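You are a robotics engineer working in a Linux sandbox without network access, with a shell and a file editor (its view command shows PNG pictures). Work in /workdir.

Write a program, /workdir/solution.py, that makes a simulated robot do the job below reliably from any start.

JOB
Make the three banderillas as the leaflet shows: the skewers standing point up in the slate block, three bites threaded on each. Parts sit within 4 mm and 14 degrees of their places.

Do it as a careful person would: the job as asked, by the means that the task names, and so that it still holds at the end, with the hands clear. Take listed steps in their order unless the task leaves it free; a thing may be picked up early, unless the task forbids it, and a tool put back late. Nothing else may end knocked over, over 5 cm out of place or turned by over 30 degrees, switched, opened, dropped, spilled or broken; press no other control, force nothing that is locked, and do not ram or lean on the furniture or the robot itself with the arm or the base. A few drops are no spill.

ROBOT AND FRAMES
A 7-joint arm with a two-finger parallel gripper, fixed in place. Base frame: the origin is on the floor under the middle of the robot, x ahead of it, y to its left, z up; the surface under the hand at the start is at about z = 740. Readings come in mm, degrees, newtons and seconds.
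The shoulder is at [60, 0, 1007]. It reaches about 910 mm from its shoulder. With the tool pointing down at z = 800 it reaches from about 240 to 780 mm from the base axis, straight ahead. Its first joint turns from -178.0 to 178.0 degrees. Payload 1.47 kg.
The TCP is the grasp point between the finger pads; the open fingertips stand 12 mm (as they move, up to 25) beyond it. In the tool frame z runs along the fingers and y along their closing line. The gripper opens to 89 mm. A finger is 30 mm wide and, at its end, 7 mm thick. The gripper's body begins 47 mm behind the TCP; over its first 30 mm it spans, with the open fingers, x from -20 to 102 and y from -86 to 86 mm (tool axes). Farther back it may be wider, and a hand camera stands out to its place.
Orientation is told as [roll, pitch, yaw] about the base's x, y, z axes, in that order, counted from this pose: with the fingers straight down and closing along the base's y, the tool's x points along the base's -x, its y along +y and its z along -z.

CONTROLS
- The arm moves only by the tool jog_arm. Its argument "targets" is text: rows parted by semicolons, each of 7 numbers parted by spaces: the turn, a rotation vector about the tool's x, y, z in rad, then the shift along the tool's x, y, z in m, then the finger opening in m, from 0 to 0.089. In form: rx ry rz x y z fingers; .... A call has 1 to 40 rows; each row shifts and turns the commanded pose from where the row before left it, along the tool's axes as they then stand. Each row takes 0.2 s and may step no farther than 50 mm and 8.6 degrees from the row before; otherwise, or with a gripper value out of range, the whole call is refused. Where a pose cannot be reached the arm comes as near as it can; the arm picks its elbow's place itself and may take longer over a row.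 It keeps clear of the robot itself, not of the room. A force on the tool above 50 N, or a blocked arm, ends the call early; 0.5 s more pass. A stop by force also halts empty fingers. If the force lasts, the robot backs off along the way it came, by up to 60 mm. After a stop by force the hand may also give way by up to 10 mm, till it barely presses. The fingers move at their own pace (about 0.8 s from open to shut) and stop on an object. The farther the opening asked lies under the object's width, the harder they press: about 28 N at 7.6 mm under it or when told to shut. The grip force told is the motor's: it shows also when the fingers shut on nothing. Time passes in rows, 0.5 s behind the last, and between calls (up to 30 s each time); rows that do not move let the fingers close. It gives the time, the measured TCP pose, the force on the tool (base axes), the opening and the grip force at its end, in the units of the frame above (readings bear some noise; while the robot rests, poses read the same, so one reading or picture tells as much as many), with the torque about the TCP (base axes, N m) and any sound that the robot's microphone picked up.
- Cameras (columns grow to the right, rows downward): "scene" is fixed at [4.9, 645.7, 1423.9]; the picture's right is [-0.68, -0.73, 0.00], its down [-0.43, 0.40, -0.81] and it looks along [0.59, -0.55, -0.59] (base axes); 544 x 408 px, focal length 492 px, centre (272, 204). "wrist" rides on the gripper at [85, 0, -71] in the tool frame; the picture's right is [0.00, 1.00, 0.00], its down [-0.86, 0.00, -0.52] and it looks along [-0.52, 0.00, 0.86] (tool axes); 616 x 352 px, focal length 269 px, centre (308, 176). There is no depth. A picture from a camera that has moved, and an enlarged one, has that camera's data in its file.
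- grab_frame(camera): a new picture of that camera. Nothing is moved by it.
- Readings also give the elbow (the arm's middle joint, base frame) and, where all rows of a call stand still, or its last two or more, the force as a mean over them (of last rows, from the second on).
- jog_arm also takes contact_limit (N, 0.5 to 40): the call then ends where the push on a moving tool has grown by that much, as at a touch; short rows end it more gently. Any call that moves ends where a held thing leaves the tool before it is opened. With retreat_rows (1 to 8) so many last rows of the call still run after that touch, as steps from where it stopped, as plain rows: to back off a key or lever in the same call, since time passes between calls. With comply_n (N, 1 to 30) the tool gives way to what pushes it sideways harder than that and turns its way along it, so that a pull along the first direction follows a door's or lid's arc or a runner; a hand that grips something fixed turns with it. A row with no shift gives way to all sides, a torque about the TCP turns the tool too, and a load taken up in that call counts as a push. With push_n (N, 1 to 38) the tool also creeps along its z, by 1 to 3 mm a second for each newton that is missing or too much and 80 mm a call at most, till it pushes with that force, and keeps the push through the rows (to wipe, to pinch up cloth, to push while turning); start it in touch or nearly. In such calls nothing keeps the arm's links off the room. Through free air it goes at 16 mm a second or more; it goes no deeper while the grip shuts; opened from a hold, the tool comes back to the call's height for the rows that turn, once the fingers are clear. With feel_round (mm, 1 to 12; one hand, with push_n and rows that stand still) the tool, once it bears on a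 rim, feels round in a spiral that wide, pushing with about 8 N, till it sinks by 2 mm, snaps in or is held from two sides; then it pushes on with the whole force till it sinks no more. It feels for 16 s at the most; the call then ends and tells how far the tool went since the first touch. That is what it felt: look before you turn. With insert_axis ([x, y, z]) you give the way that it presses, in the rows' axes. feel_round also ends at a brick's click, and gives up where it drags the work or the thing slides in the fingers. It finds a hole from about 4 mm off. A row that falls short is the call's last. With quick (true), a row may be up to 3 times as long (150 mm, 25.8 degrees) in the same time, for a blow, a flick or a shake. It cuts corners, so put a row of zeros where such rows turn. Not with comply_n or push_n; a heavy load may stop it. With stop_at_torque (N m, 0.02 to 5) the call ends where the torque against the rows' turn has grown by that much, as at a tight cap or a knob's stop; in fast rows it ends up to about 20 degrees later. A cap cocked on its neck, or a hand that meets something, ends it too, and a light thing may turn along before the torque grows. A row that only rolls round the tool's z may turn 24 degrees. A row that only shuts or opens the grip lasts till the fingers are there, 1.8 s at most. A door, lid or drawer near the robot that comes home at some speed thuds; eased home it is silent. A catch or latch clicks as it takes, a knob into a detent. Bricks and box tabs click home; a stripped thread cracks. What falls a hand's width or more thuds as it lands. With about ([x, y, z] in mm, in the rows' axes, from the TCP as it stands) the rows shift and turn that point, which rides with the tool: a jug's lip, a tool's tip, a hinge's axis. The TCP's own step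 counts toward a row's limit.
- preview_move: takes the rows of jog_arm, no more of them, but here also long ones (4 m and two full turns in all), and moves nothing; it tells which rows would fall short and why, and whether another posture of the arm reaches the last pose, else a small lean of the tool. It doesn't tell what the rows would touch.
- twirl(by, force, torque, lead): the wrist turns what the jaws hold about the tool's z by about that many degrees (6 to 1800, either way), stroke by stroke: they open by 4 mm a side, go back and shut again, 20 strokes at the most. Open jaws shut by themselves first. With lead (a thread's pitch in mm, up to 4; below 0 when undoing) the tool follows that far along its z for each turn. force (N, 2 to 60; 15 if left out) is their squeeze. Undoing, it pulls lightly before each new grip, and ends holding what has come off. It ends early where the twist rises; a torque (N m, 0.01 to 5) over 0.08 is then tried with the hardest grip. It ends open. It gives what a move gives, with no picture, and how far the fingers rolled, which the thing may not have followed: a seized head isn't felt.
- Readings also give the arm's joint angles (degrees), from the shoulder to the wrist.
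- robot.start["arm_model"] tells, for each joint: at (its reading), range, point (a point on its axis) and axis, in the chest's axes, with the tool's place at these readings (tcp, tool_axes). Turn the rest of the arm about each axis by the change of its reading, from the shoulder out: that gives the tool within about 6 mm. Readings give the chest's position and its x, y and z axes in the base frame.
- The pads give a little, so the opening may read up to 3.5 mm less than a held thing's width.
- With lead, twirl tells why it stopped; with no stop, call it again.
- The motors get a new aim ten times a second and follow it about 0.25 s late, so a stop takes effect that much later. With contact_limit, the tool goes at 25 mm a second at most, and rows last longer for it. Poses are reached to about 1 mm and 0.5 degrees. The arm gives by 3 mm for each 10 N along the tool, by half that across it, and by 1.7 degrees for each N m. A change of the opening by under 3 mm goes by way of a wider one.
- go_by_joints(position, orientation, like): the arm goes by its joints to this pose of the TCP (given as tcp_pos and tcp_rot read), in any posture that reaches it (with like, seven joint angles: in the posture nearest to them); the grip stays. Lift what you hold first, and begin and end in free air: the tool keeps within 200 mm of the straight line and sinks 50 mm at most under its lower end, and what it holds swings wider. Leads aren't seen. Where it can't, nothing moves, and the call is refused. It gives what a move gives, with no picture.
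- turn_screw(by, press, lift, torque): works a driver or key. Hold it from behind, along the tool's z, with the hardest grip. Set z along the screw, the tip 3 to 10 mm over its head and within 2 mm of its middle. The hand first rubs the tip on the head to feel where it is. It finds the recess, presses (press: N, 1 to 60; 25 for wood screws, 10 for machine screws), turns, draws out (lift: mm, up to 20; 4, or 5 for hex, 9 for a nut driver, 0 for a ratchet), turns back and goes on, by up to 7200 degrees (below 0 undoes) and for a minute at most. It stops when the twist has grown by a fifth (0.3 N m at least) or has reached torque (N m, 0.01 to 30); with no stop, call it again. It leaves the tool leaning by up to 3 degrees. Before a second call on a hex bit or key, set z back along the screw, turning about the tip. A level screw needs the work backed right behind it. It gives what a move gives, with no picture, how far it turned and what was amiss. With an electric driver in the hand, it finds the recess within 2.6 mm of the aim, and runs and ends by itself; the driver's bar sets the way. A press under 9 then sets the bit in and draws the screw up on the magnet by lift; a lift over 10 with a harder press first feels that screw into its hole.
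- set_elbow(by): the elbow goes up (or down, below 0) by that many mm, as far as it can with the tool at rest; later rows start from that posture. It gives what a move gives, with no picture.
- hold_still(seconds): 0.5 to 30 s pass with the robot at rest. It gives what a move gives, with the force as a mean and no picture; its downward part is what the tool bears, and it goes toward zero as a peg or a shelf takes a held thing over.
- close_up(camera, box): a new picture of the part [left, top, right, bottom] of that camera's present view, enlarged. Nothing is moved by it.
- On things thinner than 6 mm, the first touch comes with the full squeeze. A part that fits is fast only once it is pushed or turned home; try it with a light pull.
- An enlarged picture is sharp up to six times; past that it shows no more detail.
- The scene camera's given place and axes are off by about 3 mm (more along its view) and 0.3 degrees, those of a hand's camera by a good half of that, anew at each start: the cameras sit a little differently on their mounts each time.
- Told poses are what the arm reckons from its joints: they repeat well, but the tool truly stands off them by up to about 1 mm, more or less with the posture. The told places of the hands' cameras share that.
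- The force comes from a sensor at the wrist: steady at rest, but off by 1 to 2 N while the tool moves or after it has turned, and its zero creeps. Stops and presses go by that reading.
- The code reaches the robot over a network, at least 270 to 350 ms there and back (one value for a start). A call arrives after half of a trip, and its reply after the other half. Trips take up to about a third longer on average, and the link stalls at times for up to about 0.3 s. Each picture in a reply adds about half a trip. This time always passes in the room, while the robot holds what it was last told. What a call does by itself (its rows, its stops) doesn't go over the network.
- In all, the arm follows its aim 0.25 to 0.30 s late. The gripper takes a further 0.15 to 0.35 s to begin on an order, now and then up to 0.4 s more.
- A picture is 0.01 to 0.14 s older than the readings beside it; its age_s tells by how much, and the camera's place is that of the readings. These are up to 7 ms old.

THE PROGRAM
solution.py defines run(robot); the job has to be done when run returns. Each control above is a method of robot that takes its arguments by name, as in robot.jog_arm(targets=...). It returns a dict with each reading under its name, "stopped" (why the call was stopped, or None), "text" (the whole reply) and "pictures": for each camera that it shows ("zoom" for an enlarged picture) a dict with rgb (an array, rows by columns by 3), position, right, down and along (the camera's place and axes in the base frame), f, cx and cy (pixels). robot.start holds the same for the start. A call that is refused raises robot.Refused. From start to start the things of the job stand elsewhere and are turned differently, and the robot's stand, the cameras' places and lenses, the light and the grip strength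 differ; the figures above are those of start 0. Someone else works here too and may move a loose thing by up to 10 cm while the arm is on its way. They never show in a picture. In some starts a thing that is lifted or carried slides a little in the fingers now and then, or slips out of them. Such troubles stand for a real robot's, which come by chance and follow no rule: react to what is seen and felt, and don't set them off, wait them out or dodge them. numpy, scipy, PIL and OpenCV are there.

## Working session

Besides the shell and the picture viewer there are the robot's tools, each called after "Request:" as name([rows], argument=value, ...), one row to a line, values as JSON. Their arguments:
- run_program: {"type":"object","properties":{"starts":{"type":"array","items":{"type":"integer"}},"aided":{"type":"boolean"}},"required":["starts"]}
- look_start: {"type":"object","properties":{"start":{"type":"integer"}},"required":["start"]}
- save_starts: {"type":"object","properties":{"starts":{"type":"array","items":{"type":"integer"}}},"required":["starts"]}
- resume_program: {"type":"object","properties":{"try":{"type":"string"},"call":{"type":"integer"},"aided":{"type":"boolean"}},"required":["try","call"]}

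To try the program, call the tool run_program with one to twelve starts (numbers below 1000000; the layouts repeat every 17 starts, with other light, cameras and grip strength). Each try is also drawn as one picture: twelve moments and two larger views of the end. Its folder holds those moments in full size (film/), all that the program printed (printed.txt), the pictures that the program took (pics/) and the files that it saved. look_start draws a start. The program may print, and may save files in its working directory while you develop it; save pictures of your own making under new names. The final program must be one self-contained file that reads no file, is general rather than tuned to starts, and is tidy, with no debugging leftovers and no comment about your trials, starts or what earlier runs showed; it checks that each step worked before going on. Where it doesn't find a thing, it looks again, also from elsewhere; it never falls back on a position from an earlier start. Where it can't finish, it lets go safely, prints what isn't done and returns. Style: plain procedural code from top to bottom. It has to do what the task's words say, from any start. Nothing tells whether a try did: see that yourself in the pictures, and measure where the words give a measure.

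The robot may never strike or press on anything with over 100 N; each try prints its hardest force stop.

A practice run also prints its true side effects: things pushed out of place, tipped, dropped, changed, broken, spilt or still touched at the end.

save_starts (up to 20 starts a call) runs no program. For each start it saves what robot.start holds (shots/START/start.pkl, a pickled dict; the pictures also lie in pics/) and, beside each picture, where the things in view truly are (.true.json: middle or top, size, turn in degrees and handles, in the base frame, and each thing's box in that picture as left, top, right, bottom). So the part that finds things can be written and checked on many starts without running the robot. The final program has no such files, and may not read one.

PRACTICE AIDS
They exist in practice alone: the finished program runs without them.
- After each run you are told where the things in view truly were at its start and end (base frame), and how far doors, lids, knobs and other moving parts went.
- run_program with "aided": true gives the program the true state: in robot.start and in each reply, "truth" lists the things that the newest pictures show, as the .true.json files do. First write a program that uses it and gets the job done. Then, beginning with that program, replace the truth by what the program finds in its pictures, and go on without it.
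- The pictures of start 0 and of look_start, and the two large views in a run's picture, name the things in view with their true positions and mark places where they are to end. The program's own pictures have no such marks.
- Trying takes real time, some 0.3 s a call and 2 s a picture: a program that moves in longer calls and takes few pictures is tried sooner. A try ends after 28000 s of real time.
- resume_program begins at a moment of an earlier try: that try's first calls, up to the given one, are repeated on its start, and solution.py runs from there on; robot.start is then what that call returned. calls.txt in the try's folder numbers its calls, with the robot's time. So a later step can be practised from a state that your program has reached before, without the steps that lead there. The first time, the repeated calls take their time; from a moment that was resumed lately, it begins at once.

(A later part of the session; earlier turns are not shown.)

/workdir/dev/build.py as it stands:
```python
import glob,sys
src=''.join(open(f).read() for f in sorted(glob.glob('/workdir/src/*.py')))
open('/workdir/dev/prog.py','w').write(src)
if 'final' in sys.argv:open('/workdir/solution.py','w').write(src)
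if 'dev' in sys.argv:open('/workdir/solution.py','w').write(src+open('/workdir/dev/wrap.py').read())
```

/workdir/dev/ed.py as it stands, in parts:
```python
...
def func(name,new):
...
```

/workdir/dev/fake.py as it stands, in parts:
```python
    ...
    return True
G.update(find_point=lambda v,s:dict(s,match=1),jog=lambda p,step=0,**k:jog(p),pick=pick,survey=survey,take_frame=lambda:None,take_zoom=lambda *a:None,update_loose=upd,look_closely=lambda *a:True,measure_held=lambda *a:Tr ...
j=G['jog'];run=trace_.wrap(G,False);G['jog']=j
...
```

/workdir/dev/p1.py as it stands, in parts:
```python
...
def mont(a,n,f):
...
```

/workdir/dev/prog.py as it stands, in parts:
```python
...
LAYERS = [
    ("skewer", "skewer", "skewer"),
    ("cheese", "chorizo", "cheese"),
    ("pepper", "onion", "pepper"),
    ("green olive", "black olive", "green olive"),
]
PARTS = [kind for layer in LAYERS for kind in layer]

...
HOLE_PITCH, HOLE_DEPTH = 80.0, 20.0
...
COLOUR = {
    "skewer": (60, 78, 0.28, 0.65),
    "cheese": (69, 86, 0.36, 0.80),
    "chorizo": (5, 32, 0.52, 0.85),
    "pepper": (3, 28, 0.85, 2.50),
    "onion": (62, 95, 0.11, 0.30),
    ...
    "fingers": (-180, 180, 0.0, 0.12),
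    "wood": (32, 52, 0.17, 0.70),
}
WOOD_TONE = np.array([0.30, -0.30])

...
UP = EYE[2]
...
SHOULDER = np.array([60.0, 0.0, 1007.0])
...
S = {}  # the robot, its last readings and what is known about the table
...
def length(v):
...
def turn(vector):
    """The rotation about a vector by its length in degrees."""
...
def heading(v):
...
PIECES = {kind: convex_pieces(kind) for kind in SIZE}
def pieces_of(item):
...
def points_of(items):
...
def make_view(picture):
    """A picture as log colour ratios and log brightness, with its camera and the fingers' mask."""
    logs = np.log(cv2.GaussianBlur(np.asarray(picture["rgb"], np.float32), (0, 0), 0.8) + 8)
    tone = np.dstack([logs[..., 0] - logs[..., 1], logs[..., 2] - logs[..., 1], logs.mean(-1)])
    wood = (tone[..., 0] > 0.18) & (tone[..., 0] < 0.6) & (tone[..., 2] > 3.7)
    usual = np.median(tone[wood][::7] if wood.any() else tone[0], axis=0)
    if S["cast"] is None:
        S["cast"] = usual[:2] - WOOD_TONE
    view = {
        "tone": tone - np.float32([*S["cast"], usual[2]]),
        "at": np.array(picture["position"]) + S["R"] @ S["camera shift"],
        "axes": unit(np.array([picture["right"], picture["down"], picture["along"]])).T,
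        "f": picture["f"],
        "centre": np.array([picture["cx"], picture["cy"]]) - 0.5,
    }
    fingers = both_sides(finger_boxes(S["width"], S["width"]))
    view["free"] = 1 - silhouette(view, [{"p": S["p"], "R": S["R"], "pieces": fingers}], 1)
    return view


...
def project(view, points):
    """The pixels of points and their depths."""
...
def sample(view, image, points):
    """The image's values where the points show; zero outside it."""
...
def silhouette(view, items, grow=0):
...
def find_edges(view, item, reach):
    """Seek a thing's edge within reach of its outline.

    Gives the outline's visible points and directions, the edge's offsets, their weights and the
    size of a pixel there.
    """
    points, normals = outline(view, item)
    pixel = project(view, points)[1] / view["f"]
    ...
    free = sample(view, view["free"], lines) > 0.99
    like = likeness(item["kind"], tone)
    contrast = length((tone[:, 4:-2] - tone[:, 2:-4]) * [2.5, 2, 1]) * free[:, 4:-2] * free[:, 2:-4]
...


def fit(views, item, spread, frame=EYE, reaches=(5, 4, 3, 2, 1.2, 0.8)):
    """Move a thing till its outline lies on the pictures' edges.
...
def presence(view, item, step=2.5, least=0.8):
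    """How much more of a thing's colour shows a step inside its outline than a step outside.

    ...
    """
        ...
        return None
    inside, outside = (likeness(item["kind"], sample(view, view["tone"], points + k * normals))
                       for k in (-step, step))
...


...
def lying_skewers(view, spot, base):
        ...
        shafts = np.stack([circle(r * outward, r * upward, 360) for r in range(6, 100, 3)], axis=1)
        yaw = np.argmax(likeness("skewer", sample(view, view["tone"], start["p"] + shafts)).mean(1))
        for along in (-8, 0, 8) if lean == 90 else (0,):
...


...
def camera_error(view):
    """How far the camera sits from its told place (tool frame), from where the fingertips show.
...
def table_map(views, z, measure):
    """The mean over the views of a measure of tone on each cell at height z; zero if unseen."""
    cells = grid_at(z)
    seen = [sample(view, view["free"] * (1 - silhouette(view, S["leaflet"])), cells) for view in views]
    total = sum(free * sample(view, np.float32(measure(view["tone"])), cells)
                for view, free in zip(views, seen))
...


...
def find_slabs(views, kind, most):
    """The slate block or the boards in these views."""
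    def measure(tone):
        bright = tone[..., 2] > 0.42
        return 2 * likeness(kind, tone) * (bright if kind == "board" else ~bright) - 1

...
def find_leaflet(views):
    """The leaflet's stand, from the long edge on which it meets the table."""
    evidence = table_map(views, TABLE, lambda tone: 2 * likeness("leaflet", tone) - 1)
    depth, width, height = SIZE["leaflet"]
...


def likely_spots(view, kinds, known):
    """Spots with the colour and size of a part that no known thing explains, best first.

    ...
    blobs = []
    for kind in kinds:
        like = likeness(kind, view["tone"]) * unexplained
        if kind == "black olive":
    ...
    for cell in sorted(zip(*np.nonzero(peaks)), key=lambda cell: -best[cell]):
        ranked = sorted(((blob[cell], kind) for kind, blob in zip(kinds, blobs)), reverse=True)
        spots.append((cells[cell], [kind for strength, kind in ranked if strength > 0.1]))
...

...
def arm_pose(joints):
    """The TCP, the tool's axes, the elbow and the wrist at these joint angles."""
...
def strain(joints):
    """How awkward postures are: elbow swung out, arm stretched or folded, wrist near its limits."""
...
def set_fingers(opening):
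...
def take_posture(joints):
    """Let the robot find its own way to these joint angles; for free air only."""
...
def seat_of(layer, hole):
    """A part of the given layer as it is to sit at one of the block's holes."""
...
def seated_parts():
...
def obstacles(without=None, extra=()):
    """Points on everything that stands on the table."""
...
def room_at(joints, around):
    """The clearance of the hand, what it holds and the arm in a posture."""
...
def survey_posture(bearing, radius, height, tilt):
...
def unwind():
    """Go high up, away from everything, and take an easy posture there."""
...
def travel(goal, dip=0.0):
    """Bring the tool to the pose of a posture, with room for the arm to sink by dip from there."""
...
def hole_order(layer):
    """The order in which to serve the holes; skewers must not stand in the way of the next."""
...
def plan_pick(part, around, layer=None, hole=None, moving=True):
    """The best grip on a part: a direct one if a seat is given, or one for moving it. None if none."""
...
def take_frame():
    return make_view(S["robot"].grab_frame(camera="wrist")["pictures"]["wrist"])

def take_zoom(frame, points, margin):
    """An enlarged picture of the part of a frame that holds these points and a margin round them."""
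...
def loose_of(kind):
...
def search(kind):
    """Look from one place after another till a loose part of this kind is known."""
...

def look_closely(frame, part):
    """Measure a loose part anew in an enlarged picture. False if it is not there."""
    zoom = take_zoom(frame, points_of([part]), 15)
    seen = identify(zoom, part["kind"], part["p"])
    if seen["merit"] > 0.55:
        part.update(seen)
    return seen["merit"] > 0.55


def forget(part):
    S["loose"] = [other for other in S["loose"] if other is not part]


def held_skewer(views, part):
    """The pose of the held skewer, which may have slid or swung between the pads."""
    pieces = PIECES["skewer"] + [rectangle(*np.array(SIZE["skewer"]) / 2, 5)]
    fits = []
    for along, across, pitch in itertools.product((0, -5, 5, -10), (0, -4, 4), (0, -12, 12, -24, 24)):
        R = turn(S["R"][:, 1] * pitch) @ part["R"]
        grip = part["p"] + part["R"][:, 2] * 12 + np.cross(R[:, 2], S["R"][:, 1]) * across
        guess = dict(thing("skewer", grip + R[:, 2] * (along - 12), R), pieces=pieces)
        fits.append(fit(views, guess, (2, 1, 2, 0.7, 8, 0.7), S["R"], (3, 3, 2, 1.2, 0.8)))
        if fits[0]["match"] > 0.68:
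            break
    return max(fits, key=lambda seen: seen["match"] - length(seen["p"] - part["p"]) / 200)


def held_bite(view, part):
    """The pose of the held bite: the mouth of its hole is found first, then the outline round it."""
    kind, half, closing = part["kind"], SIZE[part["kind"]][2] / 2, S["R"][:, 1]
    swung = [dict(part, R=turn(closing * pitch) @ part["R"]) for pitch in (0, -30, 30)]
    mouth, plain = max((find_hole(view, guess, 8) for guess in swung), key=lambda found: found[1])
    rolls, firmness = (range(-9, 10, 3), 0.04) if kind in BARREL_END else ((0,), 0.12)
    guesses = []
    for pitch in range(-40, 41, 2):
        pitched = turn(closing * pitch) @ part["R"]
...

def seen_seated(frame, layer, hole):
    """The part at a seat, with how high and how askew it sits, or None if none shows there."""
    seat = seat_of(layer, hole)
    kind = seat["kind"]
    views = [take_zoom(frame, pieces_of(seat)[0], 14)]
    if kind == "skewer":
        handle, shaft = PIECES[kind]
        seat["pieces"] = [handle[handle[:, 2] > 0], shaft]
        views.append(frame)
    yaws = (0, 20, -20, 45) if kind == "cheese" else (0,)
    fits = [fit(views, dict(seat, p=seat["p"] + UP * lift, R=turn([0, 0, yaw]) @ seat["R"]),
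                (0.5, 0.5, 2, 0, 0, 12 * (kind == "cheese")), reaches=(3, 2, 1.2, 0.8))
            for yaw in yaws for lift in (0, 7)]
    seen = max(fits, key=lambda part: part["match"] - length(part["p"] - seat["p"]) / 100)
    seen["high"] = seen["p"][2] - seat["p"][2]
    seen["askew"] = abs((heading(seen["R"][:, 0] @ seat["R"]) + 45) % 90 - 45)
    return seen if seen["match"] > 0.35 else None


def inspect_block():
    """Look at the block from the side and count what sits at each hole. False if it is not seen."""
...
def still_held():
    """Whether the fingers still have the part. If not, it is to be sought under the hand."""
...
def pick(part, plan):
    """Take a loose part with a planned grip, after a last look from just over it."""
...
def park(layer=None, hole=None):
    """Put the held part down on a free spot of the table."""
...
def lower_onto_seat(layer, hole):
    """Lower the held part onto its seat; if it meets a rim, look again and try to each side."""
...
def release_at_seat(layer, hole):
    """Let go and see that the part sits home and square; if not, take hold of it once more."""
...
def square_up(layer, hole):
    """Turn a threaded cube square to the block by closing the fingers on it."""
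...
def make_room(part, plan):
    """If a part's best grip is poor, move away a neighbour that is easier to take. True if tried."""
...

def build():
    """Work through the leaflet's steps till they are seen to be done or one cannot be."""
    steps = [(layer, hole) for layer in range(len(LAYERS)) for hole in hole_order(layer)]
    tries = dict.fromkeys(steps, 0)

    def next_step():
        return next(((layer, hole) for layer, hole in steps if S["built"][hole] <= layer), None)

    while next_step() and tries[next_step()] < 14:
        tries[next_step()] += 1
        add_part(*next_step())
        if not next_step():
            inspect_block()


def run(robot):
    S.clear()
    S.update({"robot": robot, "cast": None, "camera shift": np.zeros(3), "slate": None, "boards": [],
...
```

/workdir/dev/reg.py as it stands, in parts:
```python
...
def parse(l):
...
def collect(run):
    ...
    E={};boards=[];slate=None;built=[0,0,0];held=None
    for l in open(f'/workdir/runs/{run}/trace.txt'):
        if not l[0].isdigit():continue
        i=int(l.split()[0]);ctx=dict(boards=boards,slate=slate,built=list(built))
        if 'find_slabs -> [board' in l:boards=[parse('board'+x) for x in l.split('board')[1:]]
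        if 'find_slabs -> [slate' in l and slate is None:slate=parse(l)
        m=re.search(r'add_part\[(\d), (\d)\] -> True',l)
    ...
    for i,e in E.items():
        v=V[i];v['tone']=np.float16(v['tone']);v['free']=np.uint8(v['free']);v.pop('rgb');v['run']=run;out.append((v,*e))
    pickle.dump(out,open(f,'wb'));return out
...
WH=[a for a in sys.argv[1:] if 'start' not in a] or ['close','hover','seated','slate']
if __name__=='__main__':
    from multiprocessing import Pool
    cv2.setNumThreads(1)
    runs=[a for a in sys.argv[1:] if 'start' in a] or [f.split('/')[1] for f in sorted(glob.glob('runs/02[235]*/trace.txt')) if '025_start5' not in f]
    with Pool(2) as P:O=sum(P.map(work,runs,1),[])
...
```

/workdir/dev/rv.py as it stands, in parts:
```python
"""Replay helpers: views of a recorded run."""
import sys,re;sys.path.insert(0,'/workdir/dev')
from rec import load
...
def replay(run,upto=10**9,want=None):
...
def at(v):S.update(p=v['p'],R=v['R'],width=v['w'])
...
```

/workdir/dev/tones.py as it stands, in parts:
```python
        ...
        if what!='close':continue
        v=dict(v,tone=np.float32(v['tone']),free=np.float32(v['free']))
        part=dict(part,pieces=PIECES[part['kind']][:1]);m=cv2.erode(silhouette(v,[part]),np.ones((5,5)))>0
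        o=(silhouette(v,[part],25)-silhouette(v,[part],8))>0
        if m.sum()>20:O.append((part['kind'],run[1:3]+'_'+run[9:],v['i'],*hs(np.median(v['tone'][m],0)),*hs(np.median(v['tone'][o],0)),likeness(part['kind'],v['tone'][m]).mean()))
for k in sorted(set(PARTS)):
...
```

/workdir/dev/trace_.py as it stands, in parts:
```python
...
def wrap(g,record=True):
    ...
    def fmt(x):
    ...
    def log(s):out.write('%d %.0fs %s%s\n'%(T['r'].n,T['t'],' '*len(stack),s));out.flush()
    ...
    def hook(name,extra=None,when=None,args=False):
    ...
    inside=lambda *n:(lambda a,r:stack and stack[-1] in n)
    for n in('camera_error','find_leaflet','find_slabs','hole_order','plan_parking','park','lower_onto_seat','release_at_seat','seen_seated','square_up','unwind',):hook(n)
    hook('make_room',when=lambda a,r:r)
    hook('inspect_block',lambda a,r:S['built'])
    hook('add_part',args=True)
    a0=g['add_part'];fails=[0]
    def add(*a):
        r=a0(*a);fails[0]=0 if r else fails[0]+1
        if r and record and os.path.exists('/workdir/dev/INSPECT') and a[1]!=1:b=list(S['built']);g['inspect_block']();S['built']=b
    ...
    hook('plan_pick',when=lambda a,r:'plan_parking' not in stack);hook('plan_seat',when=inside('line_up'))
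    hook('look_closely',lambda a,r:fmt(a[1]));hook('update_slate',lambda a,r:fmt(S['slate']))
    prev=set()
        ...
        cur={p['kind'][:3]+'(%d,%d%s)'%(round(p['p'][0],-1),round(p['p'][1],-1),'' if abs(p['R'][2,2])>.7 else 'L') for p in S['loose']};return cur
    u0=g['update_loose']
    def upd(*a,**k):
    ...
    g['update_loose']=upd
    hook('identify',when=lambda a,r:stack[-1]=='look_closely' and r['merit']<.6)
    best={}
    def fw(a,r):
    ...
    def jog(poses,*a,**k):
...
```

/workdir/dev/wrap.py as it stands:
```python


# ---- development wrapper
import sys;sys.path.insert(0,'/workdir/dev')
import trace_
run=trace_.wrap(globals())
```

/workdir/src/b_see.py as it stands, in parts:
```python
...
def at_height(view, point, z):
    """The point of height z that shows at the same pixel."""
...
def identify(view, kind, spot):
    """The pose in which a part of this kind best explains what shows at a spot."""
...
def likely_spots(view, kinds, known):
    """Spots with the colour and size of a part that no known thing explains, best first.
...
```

View /workdir/pics/a.png

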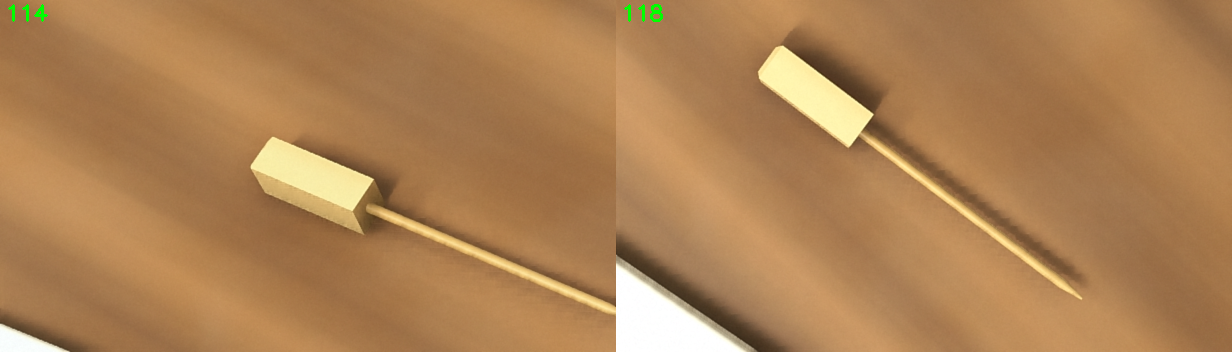

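```bash
cd /workdir; python dev/reg.py > /tmp/reg0.txt; cat > /tmp/e1.py <<'E'
import sys;sys.path.insert(0,'dev');from ed import *
sub('''        "at": np.array(picture["position"])''','''        "glare": np.clip((np.exp(logs[..., 0]) - 8 - 238) / 14, 0, 1),
        "likeness": {},
        "at": np.array(picture["position"])''')
sub('"skewer": (60, 78, 0.28, 0.65)','"skewer": (60, 73, 0.28, 0.65)')
func('likeness','''
def likeness(view, kind):
    """An image from 0 to 1 of a kind's colour, which deepens in shade and turns pale yellow in glare."""
    if kind not in view["likeness"]:
        hue_low, hue_high, pale, deep = COLOUR[kind]
        tone, glare = view["tone"], view["glare"]
        hue = np.degrees(np.arctan2(-tone[..., 1], tone[..., 0]))
        saturation = np.hypot(tone[..., 0], tone[..., 1])
        if kind in LIGHT:
            hue_high, pale, deep = hue_high + 28 * glare, pale * (1 - glare / 2), deep + 0.05 * glare
        off = np.hypot(np.radians(hue - np.clip(hue, hue_low, hue_high)) * saturation,
                       np.maximum(pale - saturation, 0)) / (0.03 + 0.06 * pale)
        over = np.maximum(saturation / deep - 1, 0) / 0.35
        view["likeness"][kind] = np.float32(np.exp(-off ** 2 - over ** 2))
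    return view["likeness"][kind]
''')
sub('''    "wood": (32, 52, 0.17, 0.70),
}
''','''}
LIGHT = ("skewer", "cheese", "onion", "board", "leaflet")
''')
sub('like = likeness(item["kind"], tone)','like = sample(view, likeness(view, item["kind"]), lines)')
sub('likeness(item["kind"], sample(view, view["tone"], points + k * normals))','sample(view, likeness(view, item["kind"]), points + k * normals)')
sub('likeness("skewer", sample(view, view["tone"], start["p"] + shafts))','sample(view, likeness(view, "skewer"), start["p"] + shafts)')
sub('a measure of tone on each cell','a measure of each on the cells')
sub('np.float32(measure(view["tone"]))','np.float32(measure(view))')
sub('''    def measure(tone):
        bright = tone[..., 2] > 0.42
        return 2 * likeness(kind, tone)''','''    def measure(view):
        bright = view["tone"][..., 2] > 0.42
        return 2 * likeness(view, kind)''')
sub('lambda tone: 2 * likeness("leaflet", tone) - 1','lambda view: 2 * likeness(view, "leaflet") - 1')
sub('likeness(kind, view["tone"]) * unexplained','likeness(view, kind) * unexplained')
E
python /tmp/e1.py; grep -n '"wood"\|likeness(' src/*.py | cut -c1-120; python dev/build.py; rm /tmp/reg_0*.pkl /tmp/held2.pkl
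sed -i "s/v\['free'\]=np.uint8(v\['free'\]);/&v['glare']=np.float16(v['glare']);/; s/free=np.float32(v\['free'\]))/free=np.float32(v['free']),glare=np.float32(v['glare']),likeness={})/; s/runs\/02\[235\]\*/runs\/02[2-9]*/" dev/reg.py dev/tones.py; sed -i "s/likeness(part\['kind'\],v\['tone'\]\[m\])/likeness(v,part['kind'])[m]/" dev/tones.py; time python dev/reg.py; cat /tmp/reg0.txt | grep "^close"
```

```text
src/b_see.py:63:def likeness(view, kind):
src/b_see.py:114:    like = sample(view, likeness(view, item["kind"]), lines)
src/b_see.py:167:    inside, outside = (sample(view, likeness(view, item["kind"]), points + k * normals)
src/b_see.py:222:        yaw = np.argmax(sample(view, likeness(view, "skewer"), start["p"] + shafts).mean(1))
src/b_see.py:304:        return 2 * likeness(view, kind) * (bright if kind == "board" else ~bright) - 1
src/b_see.py:323:    evidence = table_map(views, TABLE, lambda view: 2 * likeness(view, "leaflet") - 1)
src/b_see.py:342:        like = likeness(view, kind) * unexplained
close       black olive n 28 score mean 0.98 min 0.72 max 1.12 (23_8:421) xy mean 0.9 max 1.9 (23_13:553) z 0.5..1.1
close       cheese      n 49 score mean 1.36 min 0.94 max 1.45 (25_7:89) xy mean 0.7 max 2.0 (26_11:128) z -0.1..0.0
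close       chorizo     n 22 score mean 1.33 min 0.88 max 1.43 (23_13:186) xy mean 0.6 max 1.3 (26_11:159) z 0.0..0.9
close       green olive n 51 score mean 1.17 min 0.79 max 1.38 (23_12:278) xy mean 0.8 max 2.2 (26_2:262) z 0.0..1.2
close       onion       n 22 score mean 1.36 min 1.02 max 1.44 (23_8:232) xy mean 0.8 max 1.7 (26_11:250) z 0.5..0.5
close       pepper      n 44 score mean 1.25 min 1.01 max 1.35 (23_8:211) xy mean 0.8 max 2.2 (26_11:186) z 0.5..0.5
close       skewer      n 83 score mean 0.92 min 0.51 max 0.96 (27_38:137) xy mean 0.8 max 1.7 (26_11:57) z 0.0..0.0
hover       black olive n 28 score mean 0.54 min 0.32 max 0.65 (25_25:432) xy mean 1.2 max 2.8 (25_25:438) z 0.5..1.2
hover       cheese      n 46 score mean 0.93 min 0.74 max 0.99 (25_7:92) xy mean 0.8 max 2.1 (25_7:92) z -0.1..0.0
hover       chorizo     n 22 score mean 0.91 min 0.73 max 0.99 (23_13:189) xy mean 0.7 max 2.1 (25_30:200) z 0.0..0.8
hover       green olive n 51 score mean 0.78 min 0.49 max 0.94 (26_2:265) xy mean 1.0 max 3.1 (23_12:281) z 0.0..1.2
hover       onion       n 21 score mean 0.85 min 0.49 max 0.94 (23_8:235) xy mean 0.9 max 1.7 (22_0:281) z 0.5..0.5
hover       pepper      n 42 score mean 0.78 min 0.45 max 0.92 (26_1:186) xy mean 0.8 max 1.4 (26_10:181) z 0.5..0.5
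hover       skewer      n 74 score mean 0.77 min 0.58 max 0.86 (23_13:49) xy mean 1.5 max 4.2 (26_16:35) z 0.0..0.0
hover-gone  cheese      n  3 score mean 0.03 min 0.00 max 0.06 (25_25:262) xy mean 65.6 max 79.2 (27_41:96) z -0.1..0.0
hover-gone  onion       n  1 score mean 0.00 min 0.00 max 0.00 (27_44:213) xy mean 62.7 max 62.7 (27_44:213) z 0.5..0.5
hover-gone  pepper      n  2 score mean 0.03 min 0.00 max 0.06 (26_1:213) xy mean 91.8 max 99.9 (26_1:213) z 0.5..0.5
seated      black olive n 48 score mean 0.68 min 0.53 max 0.80 (22_3:484) xy mean 1.2 max 2.9 (23_14:350) z -2.3..2.1
seated      cheese      n 54 score mean 0.85 min 0.54 max 0.97 (25_9:146) xy mean 1.1 max 2.8 (22_0:231) z -1.9..2.7
seated      chorizo     n 25 score mean 0.80 min 0.58 max 0.97 (25_30:213) xy mean 1.0 max 2.6 (22_0:273) z -1.0..0.8
seated      green olive n116 score mean 0.64 min 0.46 max 0.77 (27_44:280) xy mean 1.4 max 4.6 (22_0:380) z -4.5..2.6
seated      onion       n 42 score mean 0.72 min 0.61 max 0.82 (23_12:270) xy mean 1.1 max 2.9 (22_0:353) z -1.1..1.3
seated      pepper      n 62 score mean 0.60 min 0.40 max 0.85 (25_25:350) xy mean 1.1 max 3.5 (22_0:275) z -1.7..1.8
slate       slate       n470 score mean 0.89 min 0.00 max 0.99 (25_9:293) xy mean 1.3 max 4.4 (25_25:222) z -0.8..0.6
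close       black olive n 18 score mean 0.92 min 0.71 max 1.13 (23_8:421) xy mean 0.8 max 2.0 (23_13:553) z 0.5..1.1
close       cheese      n 28 score mean 1.34 min 0.94 max 1.45 (25_7:89) xy mean 0.7 max 1.5 (23_14:161) z -0.1..0.0
close       chorizo     n 12 score mean 1.29 min 0.88 max 1.41 (23_13:186) xy mean 0.6 max 1.3 (22_0:185) z 0.0..0.9
close       green olive n 31 score mean 1.13 min 0.79 max 1.35 (23_12:278) xy mean 0.8 max 1.8 (22_0:328) z 0.0..1.2
close       onion       n 11 score mean 1.31 min 1.00 max 1.44 (23_8:232) xy mean 0.8 max 1.3 (23_14:248) z 0.5..0.5
close       pepper      n 23 score mean 1.22 min 1.00 max 1.35 (23_8:211) xy mean 0.7 max 1.4 (25_25:310) z 0.5..0.5
close       skewer      n 43 score mean 0.92 min 0.74 max 0.96 (25_25:94) xy mean 0.8 max 1.6 (25_9:35) z 0.0..0.0
real	0m35.554s
user	1m5.929s
sys	0m2.347s
```

```bash
cd /workdir; python - <<'E'
import sys;sys.path.insert(0,'/workdir/dev')
from rv import *
ims=[]
for run,ids in (('027_start38',(118,137,136,21)),('026_start10',(96,234))):
  V=replay(run,max(ids)+1,lambda i,t:i in ids or i-1 in ids)
  for i in ids:
    v=V[i] if 'rgb' in V[i] else V[i+1];k='skewer' if '38' in run else 'cheese' if i<100 else 'onion'
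    if k=='skewer':q=project(v,np.array([678,547,752.]))[0].astype(int).clip(0,[615,351])
    else:q=[318,170]
    print(i,v['rgb'][q[1],q[0]],v['tone'][q[1],q[0]],S['cast'],np.percentile(v['rgb'][...,0],[99.9]))
    ims+=[cv2.resize(v['rgb'],(400,228)),cv2.resize(np.dstack([np.uint8(likeness(v,k)*255)]*3),(400,228))]
mont(ims,4,'pics/a.png')
E
```

```text
118 [254 243 174] [ 0.03433638 -0.19815807  0.57340527] [ 0.00815029 -0.12286587] [255.]
137 [238 226 161] [ 0.03995495 -0.20342807  0.57593584] [ 0.00815029 -0.12286587] [243.]
136 [252 253 252] [-0.01080103  0.12148161  0.7064762 ] [ 0.00815029 -0.12286587] [255.]
21 [255 242 168] [ 0.04223852 -0.23236112  0.6036482 ] [ 0.00815029 -0.12286587] [255.]
96 [254 254 183] [-0.03236599 -0.26372725  0.5564337 ] [ 0.03210564 -0.05194993] [255.]
234 [139 110  74] [ 0.14766578 -0.23935513  0.0341177 ] [ 0.03210564 -0.05194993] [255.]
```

View /workdir/pics/a.png

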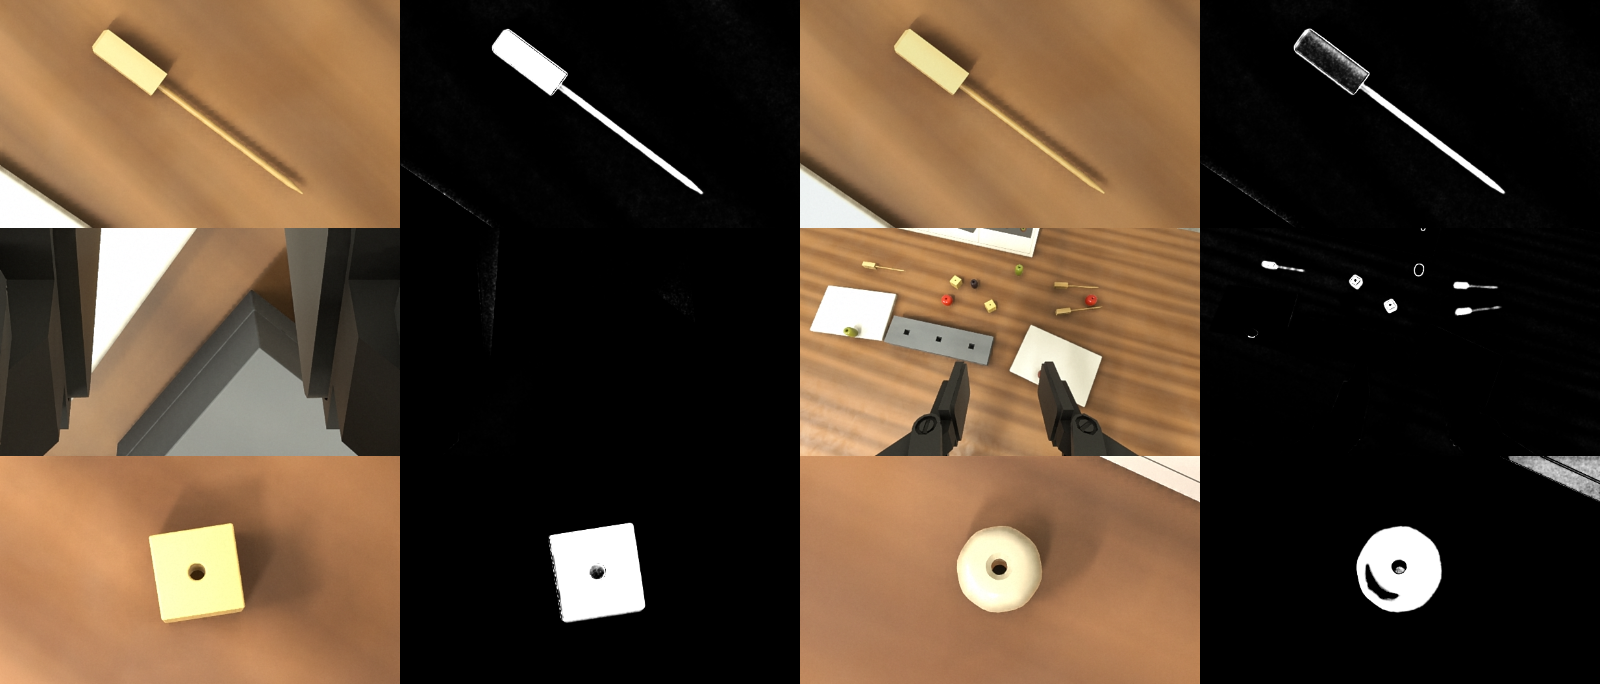

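```bash
cd /workdir; sed -i 's|np.clip((np.exp(logs\[..., 0\]) - 8 - 238) / 14, 0, 1)|np.clip((np.exp(logs[..., 0]) - 190) / 30, 0, 1)|' src/b_see.py; python dev/build.py; python dev/reg.py close
cat > dev/surv.py <<'E'
"""Replay of update_loose frames: recall of spots, and identify on the logged zooms."""
import sys;sys.path.insert(0,'/workdir/dev')
from reg import *
def tp(t):
    c=np.array(t['centre'])
    return [c+s*44*turn([0,0,t['yaw']])[:,0] for s in(1,-1)] if t['name']=='skewer' else [c]
def work(run):
    L=open(f'runs/{run}/trace.txt').read().split('\n')
    V=replay(run,90,lambda i,t:t in('','/add_part') or t.endswith('update_loose'))
    for l in L[:12]:
        if 'find_slabs -> [board' in l:S['boards']=[parse('board'+x) for x in l.split('board')[1:]]
        if 'find_slabs -> [slate' in l:S['slate']=parse(l)
        if 'find_leaflet -> [l' in l:S['leaflet']=[parse(l.split('->')[1])]
    end=int([l for l in L if 'hole_order' in l][0].split()[0]);out=[];hit={};ns=[]
    for i,v in V.items():
        if i<10 or i>end+8 or 'tone' not in v:continue
        at(v);T=[t for t in v['truth'] if t['name'] in KN and KN[t['name']] in PARTS]
        if v['n']=='grab_frame':
            fr=v;FT=T;sp=likely_spots(v,sorted(set(PARTS)),S['leaflet']);ns.append(len(sp))
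            for t in T:
                key=(t['name'],round(t['centre'][0]),round(t['centre'][1]));hit[key]=hit.get(key,0)+any(KN[t['name']] in ks and min(length((at_height(v,s,c[2])-c)) for c in tp(t))<16 for s,ks in sp[:20])
        elif v['tag'].endswith('update_loose'):
            for s,ks in sp:
                q=project(v,s)[0]
                if length(q-[308,176])>30:continue
                R=sorted((identify(v,k,s) for k in ks),key=lambda p:-p['merit']);b=R[0]
                tk=[KN[t['name']] for t in FT if min(length(at_height(v,s,c[2])-c) for c in tp(t))<16]
                if (b['merit']>.5 and b['kind'] not in tk) or (tk and (b['merit']<.65 or len(R)>1 and R[1]['merit']>b['merit']-.1)):out.append((i,tk,[(r['kind'],round(float(r['merit']),2)) for r in R]))
    return run,ns,[k for k in hit if not hit[k]],out
if __name__=='__main__':
    from multiprocessing import Pool
    cv2.setNumThreads(1)
    with Pool(2) as P:
        for o in P.imap(work,[a.split('/')[-1] for a in sys.argv[1:]]):print(*o)
E
time python dev/surv.py runs/02[23567]*
```

```text
close       black olive n 28 score mean 0.98 min 0.72 max 1.12 (23_8:421) xy mean 0.9 max 1.9 (23_13:553) z 0.5..1.1
close       cheese      n 49 score mean 1.36 min 0.94 max 1.45 (25_7:89) xy mean 0.7 max 2.0 (26_11:128) z -0.1..0.0
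close       chorizo     n 22 score mean 1.33 min 0.88 max 1.43 (23_13:186) xy mean 0.6 max 1.3 (26_11:159) z 0.0..0.9
close       green olive n 51 score mean 1.17 min 0.79 max 1.38 (23_12:278) xy mean 0.8 max 2.2 (26_2:262) z 0.0..1.2
close       onion       n 22 score mean 1.36 min 1.02 max 1.44 (23_8:232) xy mean 0.8 max 1.7 (26_11:250) z 0.5..0.5
close       pepper      n 44 score mean 1.25 min 1.01 max 1.35 (23_8:211) xy mean 0.8 max 2.2 (26_11:186) z 0.5..0.5
close       skewer      n 83 score mean 0.92 min 0.51 max 0.96 (27_38:137) xy mean 0.8 max 1.7 (26_11:57) z 0.0..0.0
022_start0 [18, 20, 9, 8] [] []
022_start3 [18, 21, 7, 15] [] []
023_start12 [18, 16, 8, 14] [('chorizo piece', 363, -29)] []
023_start13 [18, 18, 6, 13] [] [(19, ['black olive'], [('black olive', 0.49)])]
023_start14 [14, 18, 14, 12] [] [(19, ['skewer'], [('skewer', 0.21)])]
023_start8 [16, 19, 12, 14] [] [(26, ['pepper'], [('pepper', 0.89), ('chorizo', 0.87)])]
025_start25 [17, 19, 11, 12] [] []
025_start30 [17, 20, 6, 5] [] [(20, [], [('skewer', 0.91), ('onion', 0.24), ('cheese', 0.21)])]
025_start5 [20, 18, 7, 11] [] []
025_start6 [14, 17, 9, 5] [('chorizo piece', 399, 179)] []
025_start7 [16, 21, 10, 14] [] []
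025_start9 [20, 19, 7, 5] [] []
026_start1 [13, 18, 9, 5] [('cheese cube', 396, 193), ('cocktail onion', 425, 252)] []
026_start10 [20, 21, 5, 5] [] []
026_start11 [18, 21, 9, 7] [] [(22, ['skewer'], [('skewer', 0.22)])]
026_start15 [17, 18, 7, 7] [] [(27, ['skewer'], [('skewer', 0.19)]), (31, ['skewer'], [('skewer', 0.19), ('onion', 0.08)]), (37, ['skewer'], [('skewer', 0.26)])]
026_start16 [16, 20, 13, 5] [] []
026_start2 [17, 20, 9, 8] [] []
026_start5 [20, 19, 8, 7] [] []
027_start34 [16, 19, 8, 12] [] []
027_start38 [13, 16, 13, 16] [] [(25, ['skewer'], [('skewer', 0.2), ('onion', 0.08)])]
027_start41 [16, 23, 11, 17] [] [(17, ['skewer'], [('skewer', 0.22)])]
027_start44 [19, 19, 5, 5] [] []
real	0m29.763s
user	0m56.214s
sys	0m2.207s
```

```bash
cd /workdir; rm /tmp/reg_0*.pkl; python dev/reg.py close | grep skew; cat > dev/conf.py <<'E'
import sys;sys.path.insert(0,'/workdir/dev')
from reg import *
K=sorted(set(PARTS))
def work(run):
    O=[]
    for v,what,part,ctx,x in collect(run):
        if what!='close':continue
        v=dict(v,tone=np.float32(v['tone']),free=np.float32(v['free']),glare=np.float32(v['glare']),likeness={});at(v);S.update(ctx,leaflet=[],loose=[])
        O.append((part['kind'],[identify(v,k,part['p'])['merit'] for k in K]))
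    return O
from multiprocessing import Pool
cv2.setNumThreads(1)
runs=[f.split('/')[1] for f in sorted(glob.glob('runs/02[2-9]*/trace.txt')) if '025_start5' not in f]
with Pool(2) as P:O=sum(P.map(work,runs,1),[])
print(K)
for j,k in enumerate(K):
    a=np.array([o[1] for o in O if o[0]==k]);print('%-12s'%k,a.max(0).round(2),'min margin',(a[:,j]-np.delete(a,j,1).max(1)).min().round(2))
E
time python dev/conf.py
```

```text
close       skewer      n 83 score mean 0.92 min 0.86 max 0.96 (25_25:94) xy mean 0.8 max 1.7 (26_11:57) z 0.0..0.0
['black olive', 'cheese', 'chorizo', 'green olive', 'onion', 'pepper', 'skewer']
black olive  [1.12 0.43 0.15 0.49 0.47 0.25 0.12] min margin 0.52
cheese       [0.16 1.46 0.53 0.59 1.07 0.16 0.4 ] min margin 0.27
chorizo      [0.21 0.52 1.43 0.18 0.49 0.74 0.09] min margin 0.5
green olive  [0.59 0.69 0.23 1.38 0.69 0.33 0.26] min margin 0.43
onion        [0.22 0.7  0.46 0.33 1.44 0.29 0.35] min margin 0.65
pepper       [0.46 0.58 0.94 0.45 0.54 1.35 0.13] min margin 0.18
skewer       [0.11 0.41 0.11 0.1  0.38 0.08 0.96] min margin 0.5
real	0m53.720s
user	1m43.816s
sys	0m0.923s
```

```bash
cd /workdir; cat > /tmp/e1.py <<'E'
import sys;sys.path.insert(0,'dev');from ed import *
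sub('PARTS = [kind for layer in LAYERS for kind in layer]','KINDS = sorted({kind for layer in LAYERS for kind in layer})')
func('update_loose','''
def forget(part):
    S["loose"] = [other for other in S["loose"] if length(other["p"] - part["p"]) > 11]


def take_up(zoom, spot, kinds):
    """Add the part that shows at a spot to the loose ones and give it; None if there is none."""
    part = max((identify(zoom, kind, spot) for kind in kinds), key=lambda part: part["merit"])
    if part["merit"] < 0.55:
        return None
    forget(part)
    S["loose"].append(part)
    return part


def update_loose(frame):
    """Forget the loose parts that are gone from their places and take up the new ones in a frame."""
    def still_there(part):
        shown = presence(frame, part)
        return shown is None or shown > 0.3

    S["loose"] = [part for part in S["loose"] if still_there(part)]
    for spot, kinds in likely_spots(frame, S["leaflet"] + seated_parts() + S["loose"])[:24]:
        if sample(frame, silhouette(frame, S["loose"], 1), spot[None])[0] < 0.5:
            take_up(take_zoom(frame, spot, 110 if kinds[0] == "skewer" else 35), spot, kinds)
''')
s=open('src/e_task.py').read()
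a=s.index('def look_closely');b=s.index('def held_skewer')
s=s[:a]+'''def look_closely(frame, part):
    """Measure a loose part anew and make sure of its kind. None if no such part is there."""
    forget(part)
    seen = take_up(take_zoom(frame, points_of([part]), 15), part["p"], KINDS)
    return seen if seen and seen["kind"] == part["kind"] else None


'''+s[b:]
open('src/e_task.py','w').write(s)
sub('def likely_spots(view, kinds, known):','def likely_spots(view, known):')
sub('''    for kind in kinds:
        like =''','''    for kind in KINDS:
        like =''')
sub('zip(kinds, blobs)','zip(KINDS, blobs)')
func('survey','''
def calibrate():
    """Find how the camera sits on its mount, if the fingertips show plainly from here."""
    set_fingers(50)
    error = camera_error(take_zoom(take_frame(), S["p"] + 15 * S["R"][:, 2], 26))
    if error is not None:
        S["camera shift"] = error


def survey():
    """Look the table over from high up, if need be twice. False if the block is not found."""
    frames = []
    for radius, height, tilt in ((400, 320, -45), (350, 340, -30)):
        postures = [survey_posture(bearing, radius, height, tilt) for bearing in (15, 45, -15)]
        for joints in postures:
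            if not take_posture(joints):
                jog([arm_pose(joints)[:2]])
            if not S["camera shift"].any():
                calibrate()
            frames.append(take_frame())
        S["leaflet"] = S["leaflet"] or find_leaflet(frames)
        S["boards"] = find_slabs(frames, "board", 3)
        S["slate"] = next(iter(find_slabs(frames, "slate", 1)), None)
        if S["slate"] and S["leaflet"]:
            break
    if S["slate"] is None:
        return False
    for joints in postures[2], postures[0], postures[1]:
        travel(joints)
        update_loose(take_frame())
    return True
''')
func('look_at','''
def look_at(point, attempt):
    """Bring the camera over a point, from another side at each attempt, and update what is there."""
    bearing = heading(point - SHOULDER) + (0, 6, -6)[attempt % 3]
    radius, around = length((point - SHOULDER)[:2]), obstacles()
    for back in range(70 if attempt % 6 < 3 else 150, 400, 40):
        back = min(back, radius - 370)
        joints = survey_posture(bearing, radius - back, 200, -16 - back / 7)
        if joints is None or joints[3] < 55 or strain(joints) > 1.5 or room_at(joints, around) <= 20:
            continue
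        drift = abs(S["joints"] - joints).max() if travel(joints) else 0
        if drift > 60:
            unwind()
            travel(joints)
        elif drift > 25:
            take_posture(joints)
        break
    frame = take_frame()
    update_loose(frame)
    return frame
''')
func('add_part','''
def add_part(layer, hole, attempt):
    """One attempt at bringing a part to its seat, or at making that possible."""
    kind = LAYERS[layer][hole]
    if S["lost at"] is not None:
        look_at(S["lost at"], 0)
        S["lost at"] = None
    if not search(kind):
        return
    spot = max(loose_of(kind), key=lambda part: length(part["p"] - SHOULDER))["p"]
    frame = look_at(spot, attempt)
    part = min(loose_of(kind), key=lambda part: length(part["p"] - spot), default=None)
    if part is None or length(part["p"] - spot) > 40:
        return
    part = look_closely(frame, part)
    if part is None:
        return
    plan = plan_pick(part, obstacles(without=part), layer, hole)
    if make_room(part, plan) or plan is None or not pick(part, plan):
        return
    if plan["direct"] and lower_onto_seat(layer, hole) and release_at_seat(layer, hole):
        S["built"][hole] += 1
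        return
    if still_held():
        park(layer, hole)
    if plan["direct"] and inspect_block() and S["built"][hole] > layer and kind == "cheese":
        square_up(layer, hole)
''')
func('build','''
def build():
    """Work through the leaflet's steps till they are seen to be done or one cannot be."""
    steps = [(layer, hole) for layer in range(len(LAYERS)) for hole in hole_order(layer)]
    attempts = dict.fromkeys(steps, 0)

    def next_step():
        return next(((layer, hole) for layer, hole in steps if S["built"][hole] <= layer), None)

    step = next_step()
    while step and attempts[step] < 14:
        add_part(*step, attempts[step])
        attempts[step] += 1
        if not next_step():
            inspect_block()
        step = next_step()
''')
func('seen_seated','''
def seen_seated(frame, layer, hole):
    """The part at a seat, with how high and how askew it sits, or None if none shows there."""
    seat = seat_of(layer, hole)
    kind, lifts = seat["kind"], [0, 7]
    views = [take_zoom(frame, pieces_of(seat)[0], 14)]
    if kind == "skewer":
        handle, shaft = PIECES[kind]
        seat["pieces"] = [handle[handle[:, 2] > 0], shaft]
        views.append(frame)
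        lifts.append(HOLE_DEPTH)
    yaws = (0, 20, -20, 45) if kind == "cheese" else (0,)
    fits = [fit(views, dict(seat, p=seat["p"] + UP * lift, R=turn([0, 0, yaw]) @ seat["R"]),
                (0.5, 0.5, 2, 0, 0, 12 * (kind == "cheese")), reaches=(3, 2, 1.2, 0.8))
            for yaw in yaws for lift in lifts]
    seen = max(fits, key=lambda part: part["match"] - min(length(part["p"] - seat["p"]), 7) / 100)
    seen["high"] = seen["p"][2] - seat["p"][2]
    seen["askew"] = abs((heading(seen["R"][:, 0] @ seat["R"]) + 45) % 90 - 45)
    return seen if seen["match"] > 0.35 and seen["high"] < 15 else None
''')
E
python /tmp/e1.py; grep -n PARTS src/*.py; python - <<'E'
s=open('/workdir/dev/build.py').read()
s=s.replace("open('/workdir/dev/prog.py','w').write(src)","open('/workdir/dev/prog.py','w').write(src+'\\nPARTS=[k for L in LAYERS for k in L]\\n')");open('/workdir/dev/build.py','w').write(s)
s=open('/workdir/dev/trace_.py').read()
s=s.replace("""    hook('add_part',args=True)
""","")
s=s.replace("r=a0(*a);fails[0]","stack.append('add_part');a0(*a);stack.pop();r=S['built'][a[1]]>a[0];log('add_part[%d, %d] -> %s'%(a[0],a[1],r));fails[0]")
s=s.replace("hook('look_closely',lambda a,r:fmt(a[1]));","hook('look_closely',when=lambda a,r:log('look_closely -> %s %s'%(r is not None,fmt(r or a[1]))));")
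s=s.replace("    hook('identify',when=lambda a,r:stack[-1]=='look_closely' and r['merit']<.6)\n","")
s=s.replace("'hole_order',","")
open('/workdir/dev/trace_.py','w').write(s)
s=open('/workdir/dev/fake.py').read().replace("look_closely=lambda *a:True","look_closely=lambda *a:a[1]");open('/workdir/dev/fake.py','w').write(s)
E
python dev/build.py dev; cat > /tmp/sk.py <<'E'
import sys;sys.path.insert(0,'/workdir/dev')
from reg import *
def work(run):
    E={};sl=None
    for l in open(f'runs/{run}/trace.txt'):
        if 'update_slate' in l:sl=parse(l)
        if 'seen_seated -> skewer' in l:E[int(l.split()[0])]=parse(l),sl
    V=replay(run,max(E),lambda i,t:i in E or i+1 in E);O=[]
    for i,(p,sl) in E.items():
        if V[i-1]['n']!='grab_frame':continue
        at(V[i]);S['slate']=sl;h=int(np.argmin([length(seat_of(0,h)['p']-p['p']) for h in range(3)]));prog.take_zoom=lambda *a:V[i]
        M=[];f0=prog.fit
        def f(*a,**k):r=f0(*a,**k);M.append(round(r['match'],2));return r
        prog.fit=f;s=seen_seated(V[i-1],0,h);prog.fit=f0;O.append((M,s and round(float(s['high']),1)))
    return run,O
for r in sorted(glob.glob('runs/02[2-9]*/trace.txt')):
    if '025_start5' not in r:print(*work(r.split('/')[1]))
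E
python /tmp/sk.py; python dev/fake.py 4
```

```text
022_start0 [([0.61, 0.46, 0.42], -0.1), ([0.6, 0.6, 0.41], 1.6), ([0.64, 0.48, 0.36], 0.6)]
022_start3 [([0.64, 0.5, 0.35], -0.1), ([0.65, 0.51, 0.28], -0.9), ([0.68, 0.42, 0.24], -2.0)]
023_start12 [([0.72, 0.52, 0.46], 0.3), ([0.72, 0.73, 0.46], 0.7), ([0.72, 0.4, 0.27], -0.2)]
023_start13 [([0.71, 0.53, 0.25], -0.7), ([0.68, 0.45, 0.33], -0.1), ([0.68, 0.51, 0.26], -0.8)]
023_start14 [([0.72, 0.54, 0.48], 0.3), ([0.68, 0.55, 0.28], -1.9), ([0.71, 0.7, 0.47], 0.8)]
023_start8 [([0.7, 0.67, 0.43], 0.9), ([0.56, 0.47, 0.33], 0.3), ([0.59, 0.6, 0.35], 1.4)]
025_start25 [([0.62, 0.45, 0.26], -1.3), ([0.57, 0.57, 0.36], 1.1), ([0.6, 0.58, 0.33], 1.9)]
025_start30 [([0.72, 0.7, 0.42], 1.9), ([0.67, 0.67, 0.45], 0.4), ([0.64, 0.5, 0.28], -0.4)]
025_start6 [([0.72, 0.7, 0.46], 1.0), ([0.76, 0.48, 0.34], -0.3), ([0.63, 0.52, 0.25], -1.5)]
025_start7 [([0.71, 0.53, 0.29], -2.6), ([0.73, 0.49, 0.33], -0.9), ([0.66, 0.67, 0.42], 1.0)]
025_start9 [([0.67, 0.48, 0.44], -0.2), ([0.71, 0.69, 0.45], 1.1), ([0.66, 0.53, 0.23], -1.2)]
026_start1 [([0.72, 0.71, 0.46], 2.6), ([0.74, 0.55, 0.49], 0.1), ([0.72, 0.54, 0.3], -1.3)]
026_start10 [([0.76, 0.75, 0.45], 1.9), ([0.73, 0.73, 0.48], 0.7), ([0.68, 0.56, 0.29], -1.6)]
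026_start11 [([0.62, 0.47, 0.2], -0.5), ([0.65, 0.63, 0.41], 0.9), ([0.66, 0.56, 0.53], -0.5)]
026_start15 [([0.67, 0.51, 0.28], -0.6), ([0.72, 0.69, 0.45], 0.4), ([0.71, 0.7, 0.46], -0.8)]
026_start16 [([0.66, 0.46, 0.25], -0.0), ([0.56, 0.55, 0.33], 0.9), ([0.59, 0.44, 0.34], 0.3)]
026_start2 [([0.67, 0.49, 0.27], -1.0), ([0.65, 0.42, 0.35], -0.7), ([0.67, 0.65, 0.36], 1.5)]
026_start5 [([0.71, 0.69, 0.43], 1.2), ([0.66, 0.5, 0.44], -0.5), ([0.66, 0.51, 0.27], -1.3)]
027_start34 [([0.66, 0.44, 0.33], -0.4), ([0.73, 0.54, 0.3], -0.1), ([0.65, 0.63, 0.43], 1.6)]
027_start38 [([0.7, 0.69, 0.47], 0.8), ([0.74, 0.74, 0.47], 1.1)]
027_start41 [([0.7, 0.49, 0.28], -1.2), ([0.66, 0.46, 0.31], -0.3), ([0.64, 0.64, 0.42], 1.3)]
027_start44 [([0.76, 0.76, 0.43], 1.6), ([0.76, 0.76, 0.44], 1.3), ([0.74, 0.55, 0.49], -0.2)]
4 [4, 4, 4] 12 [0.16 0.17 0.17 0.17]
```

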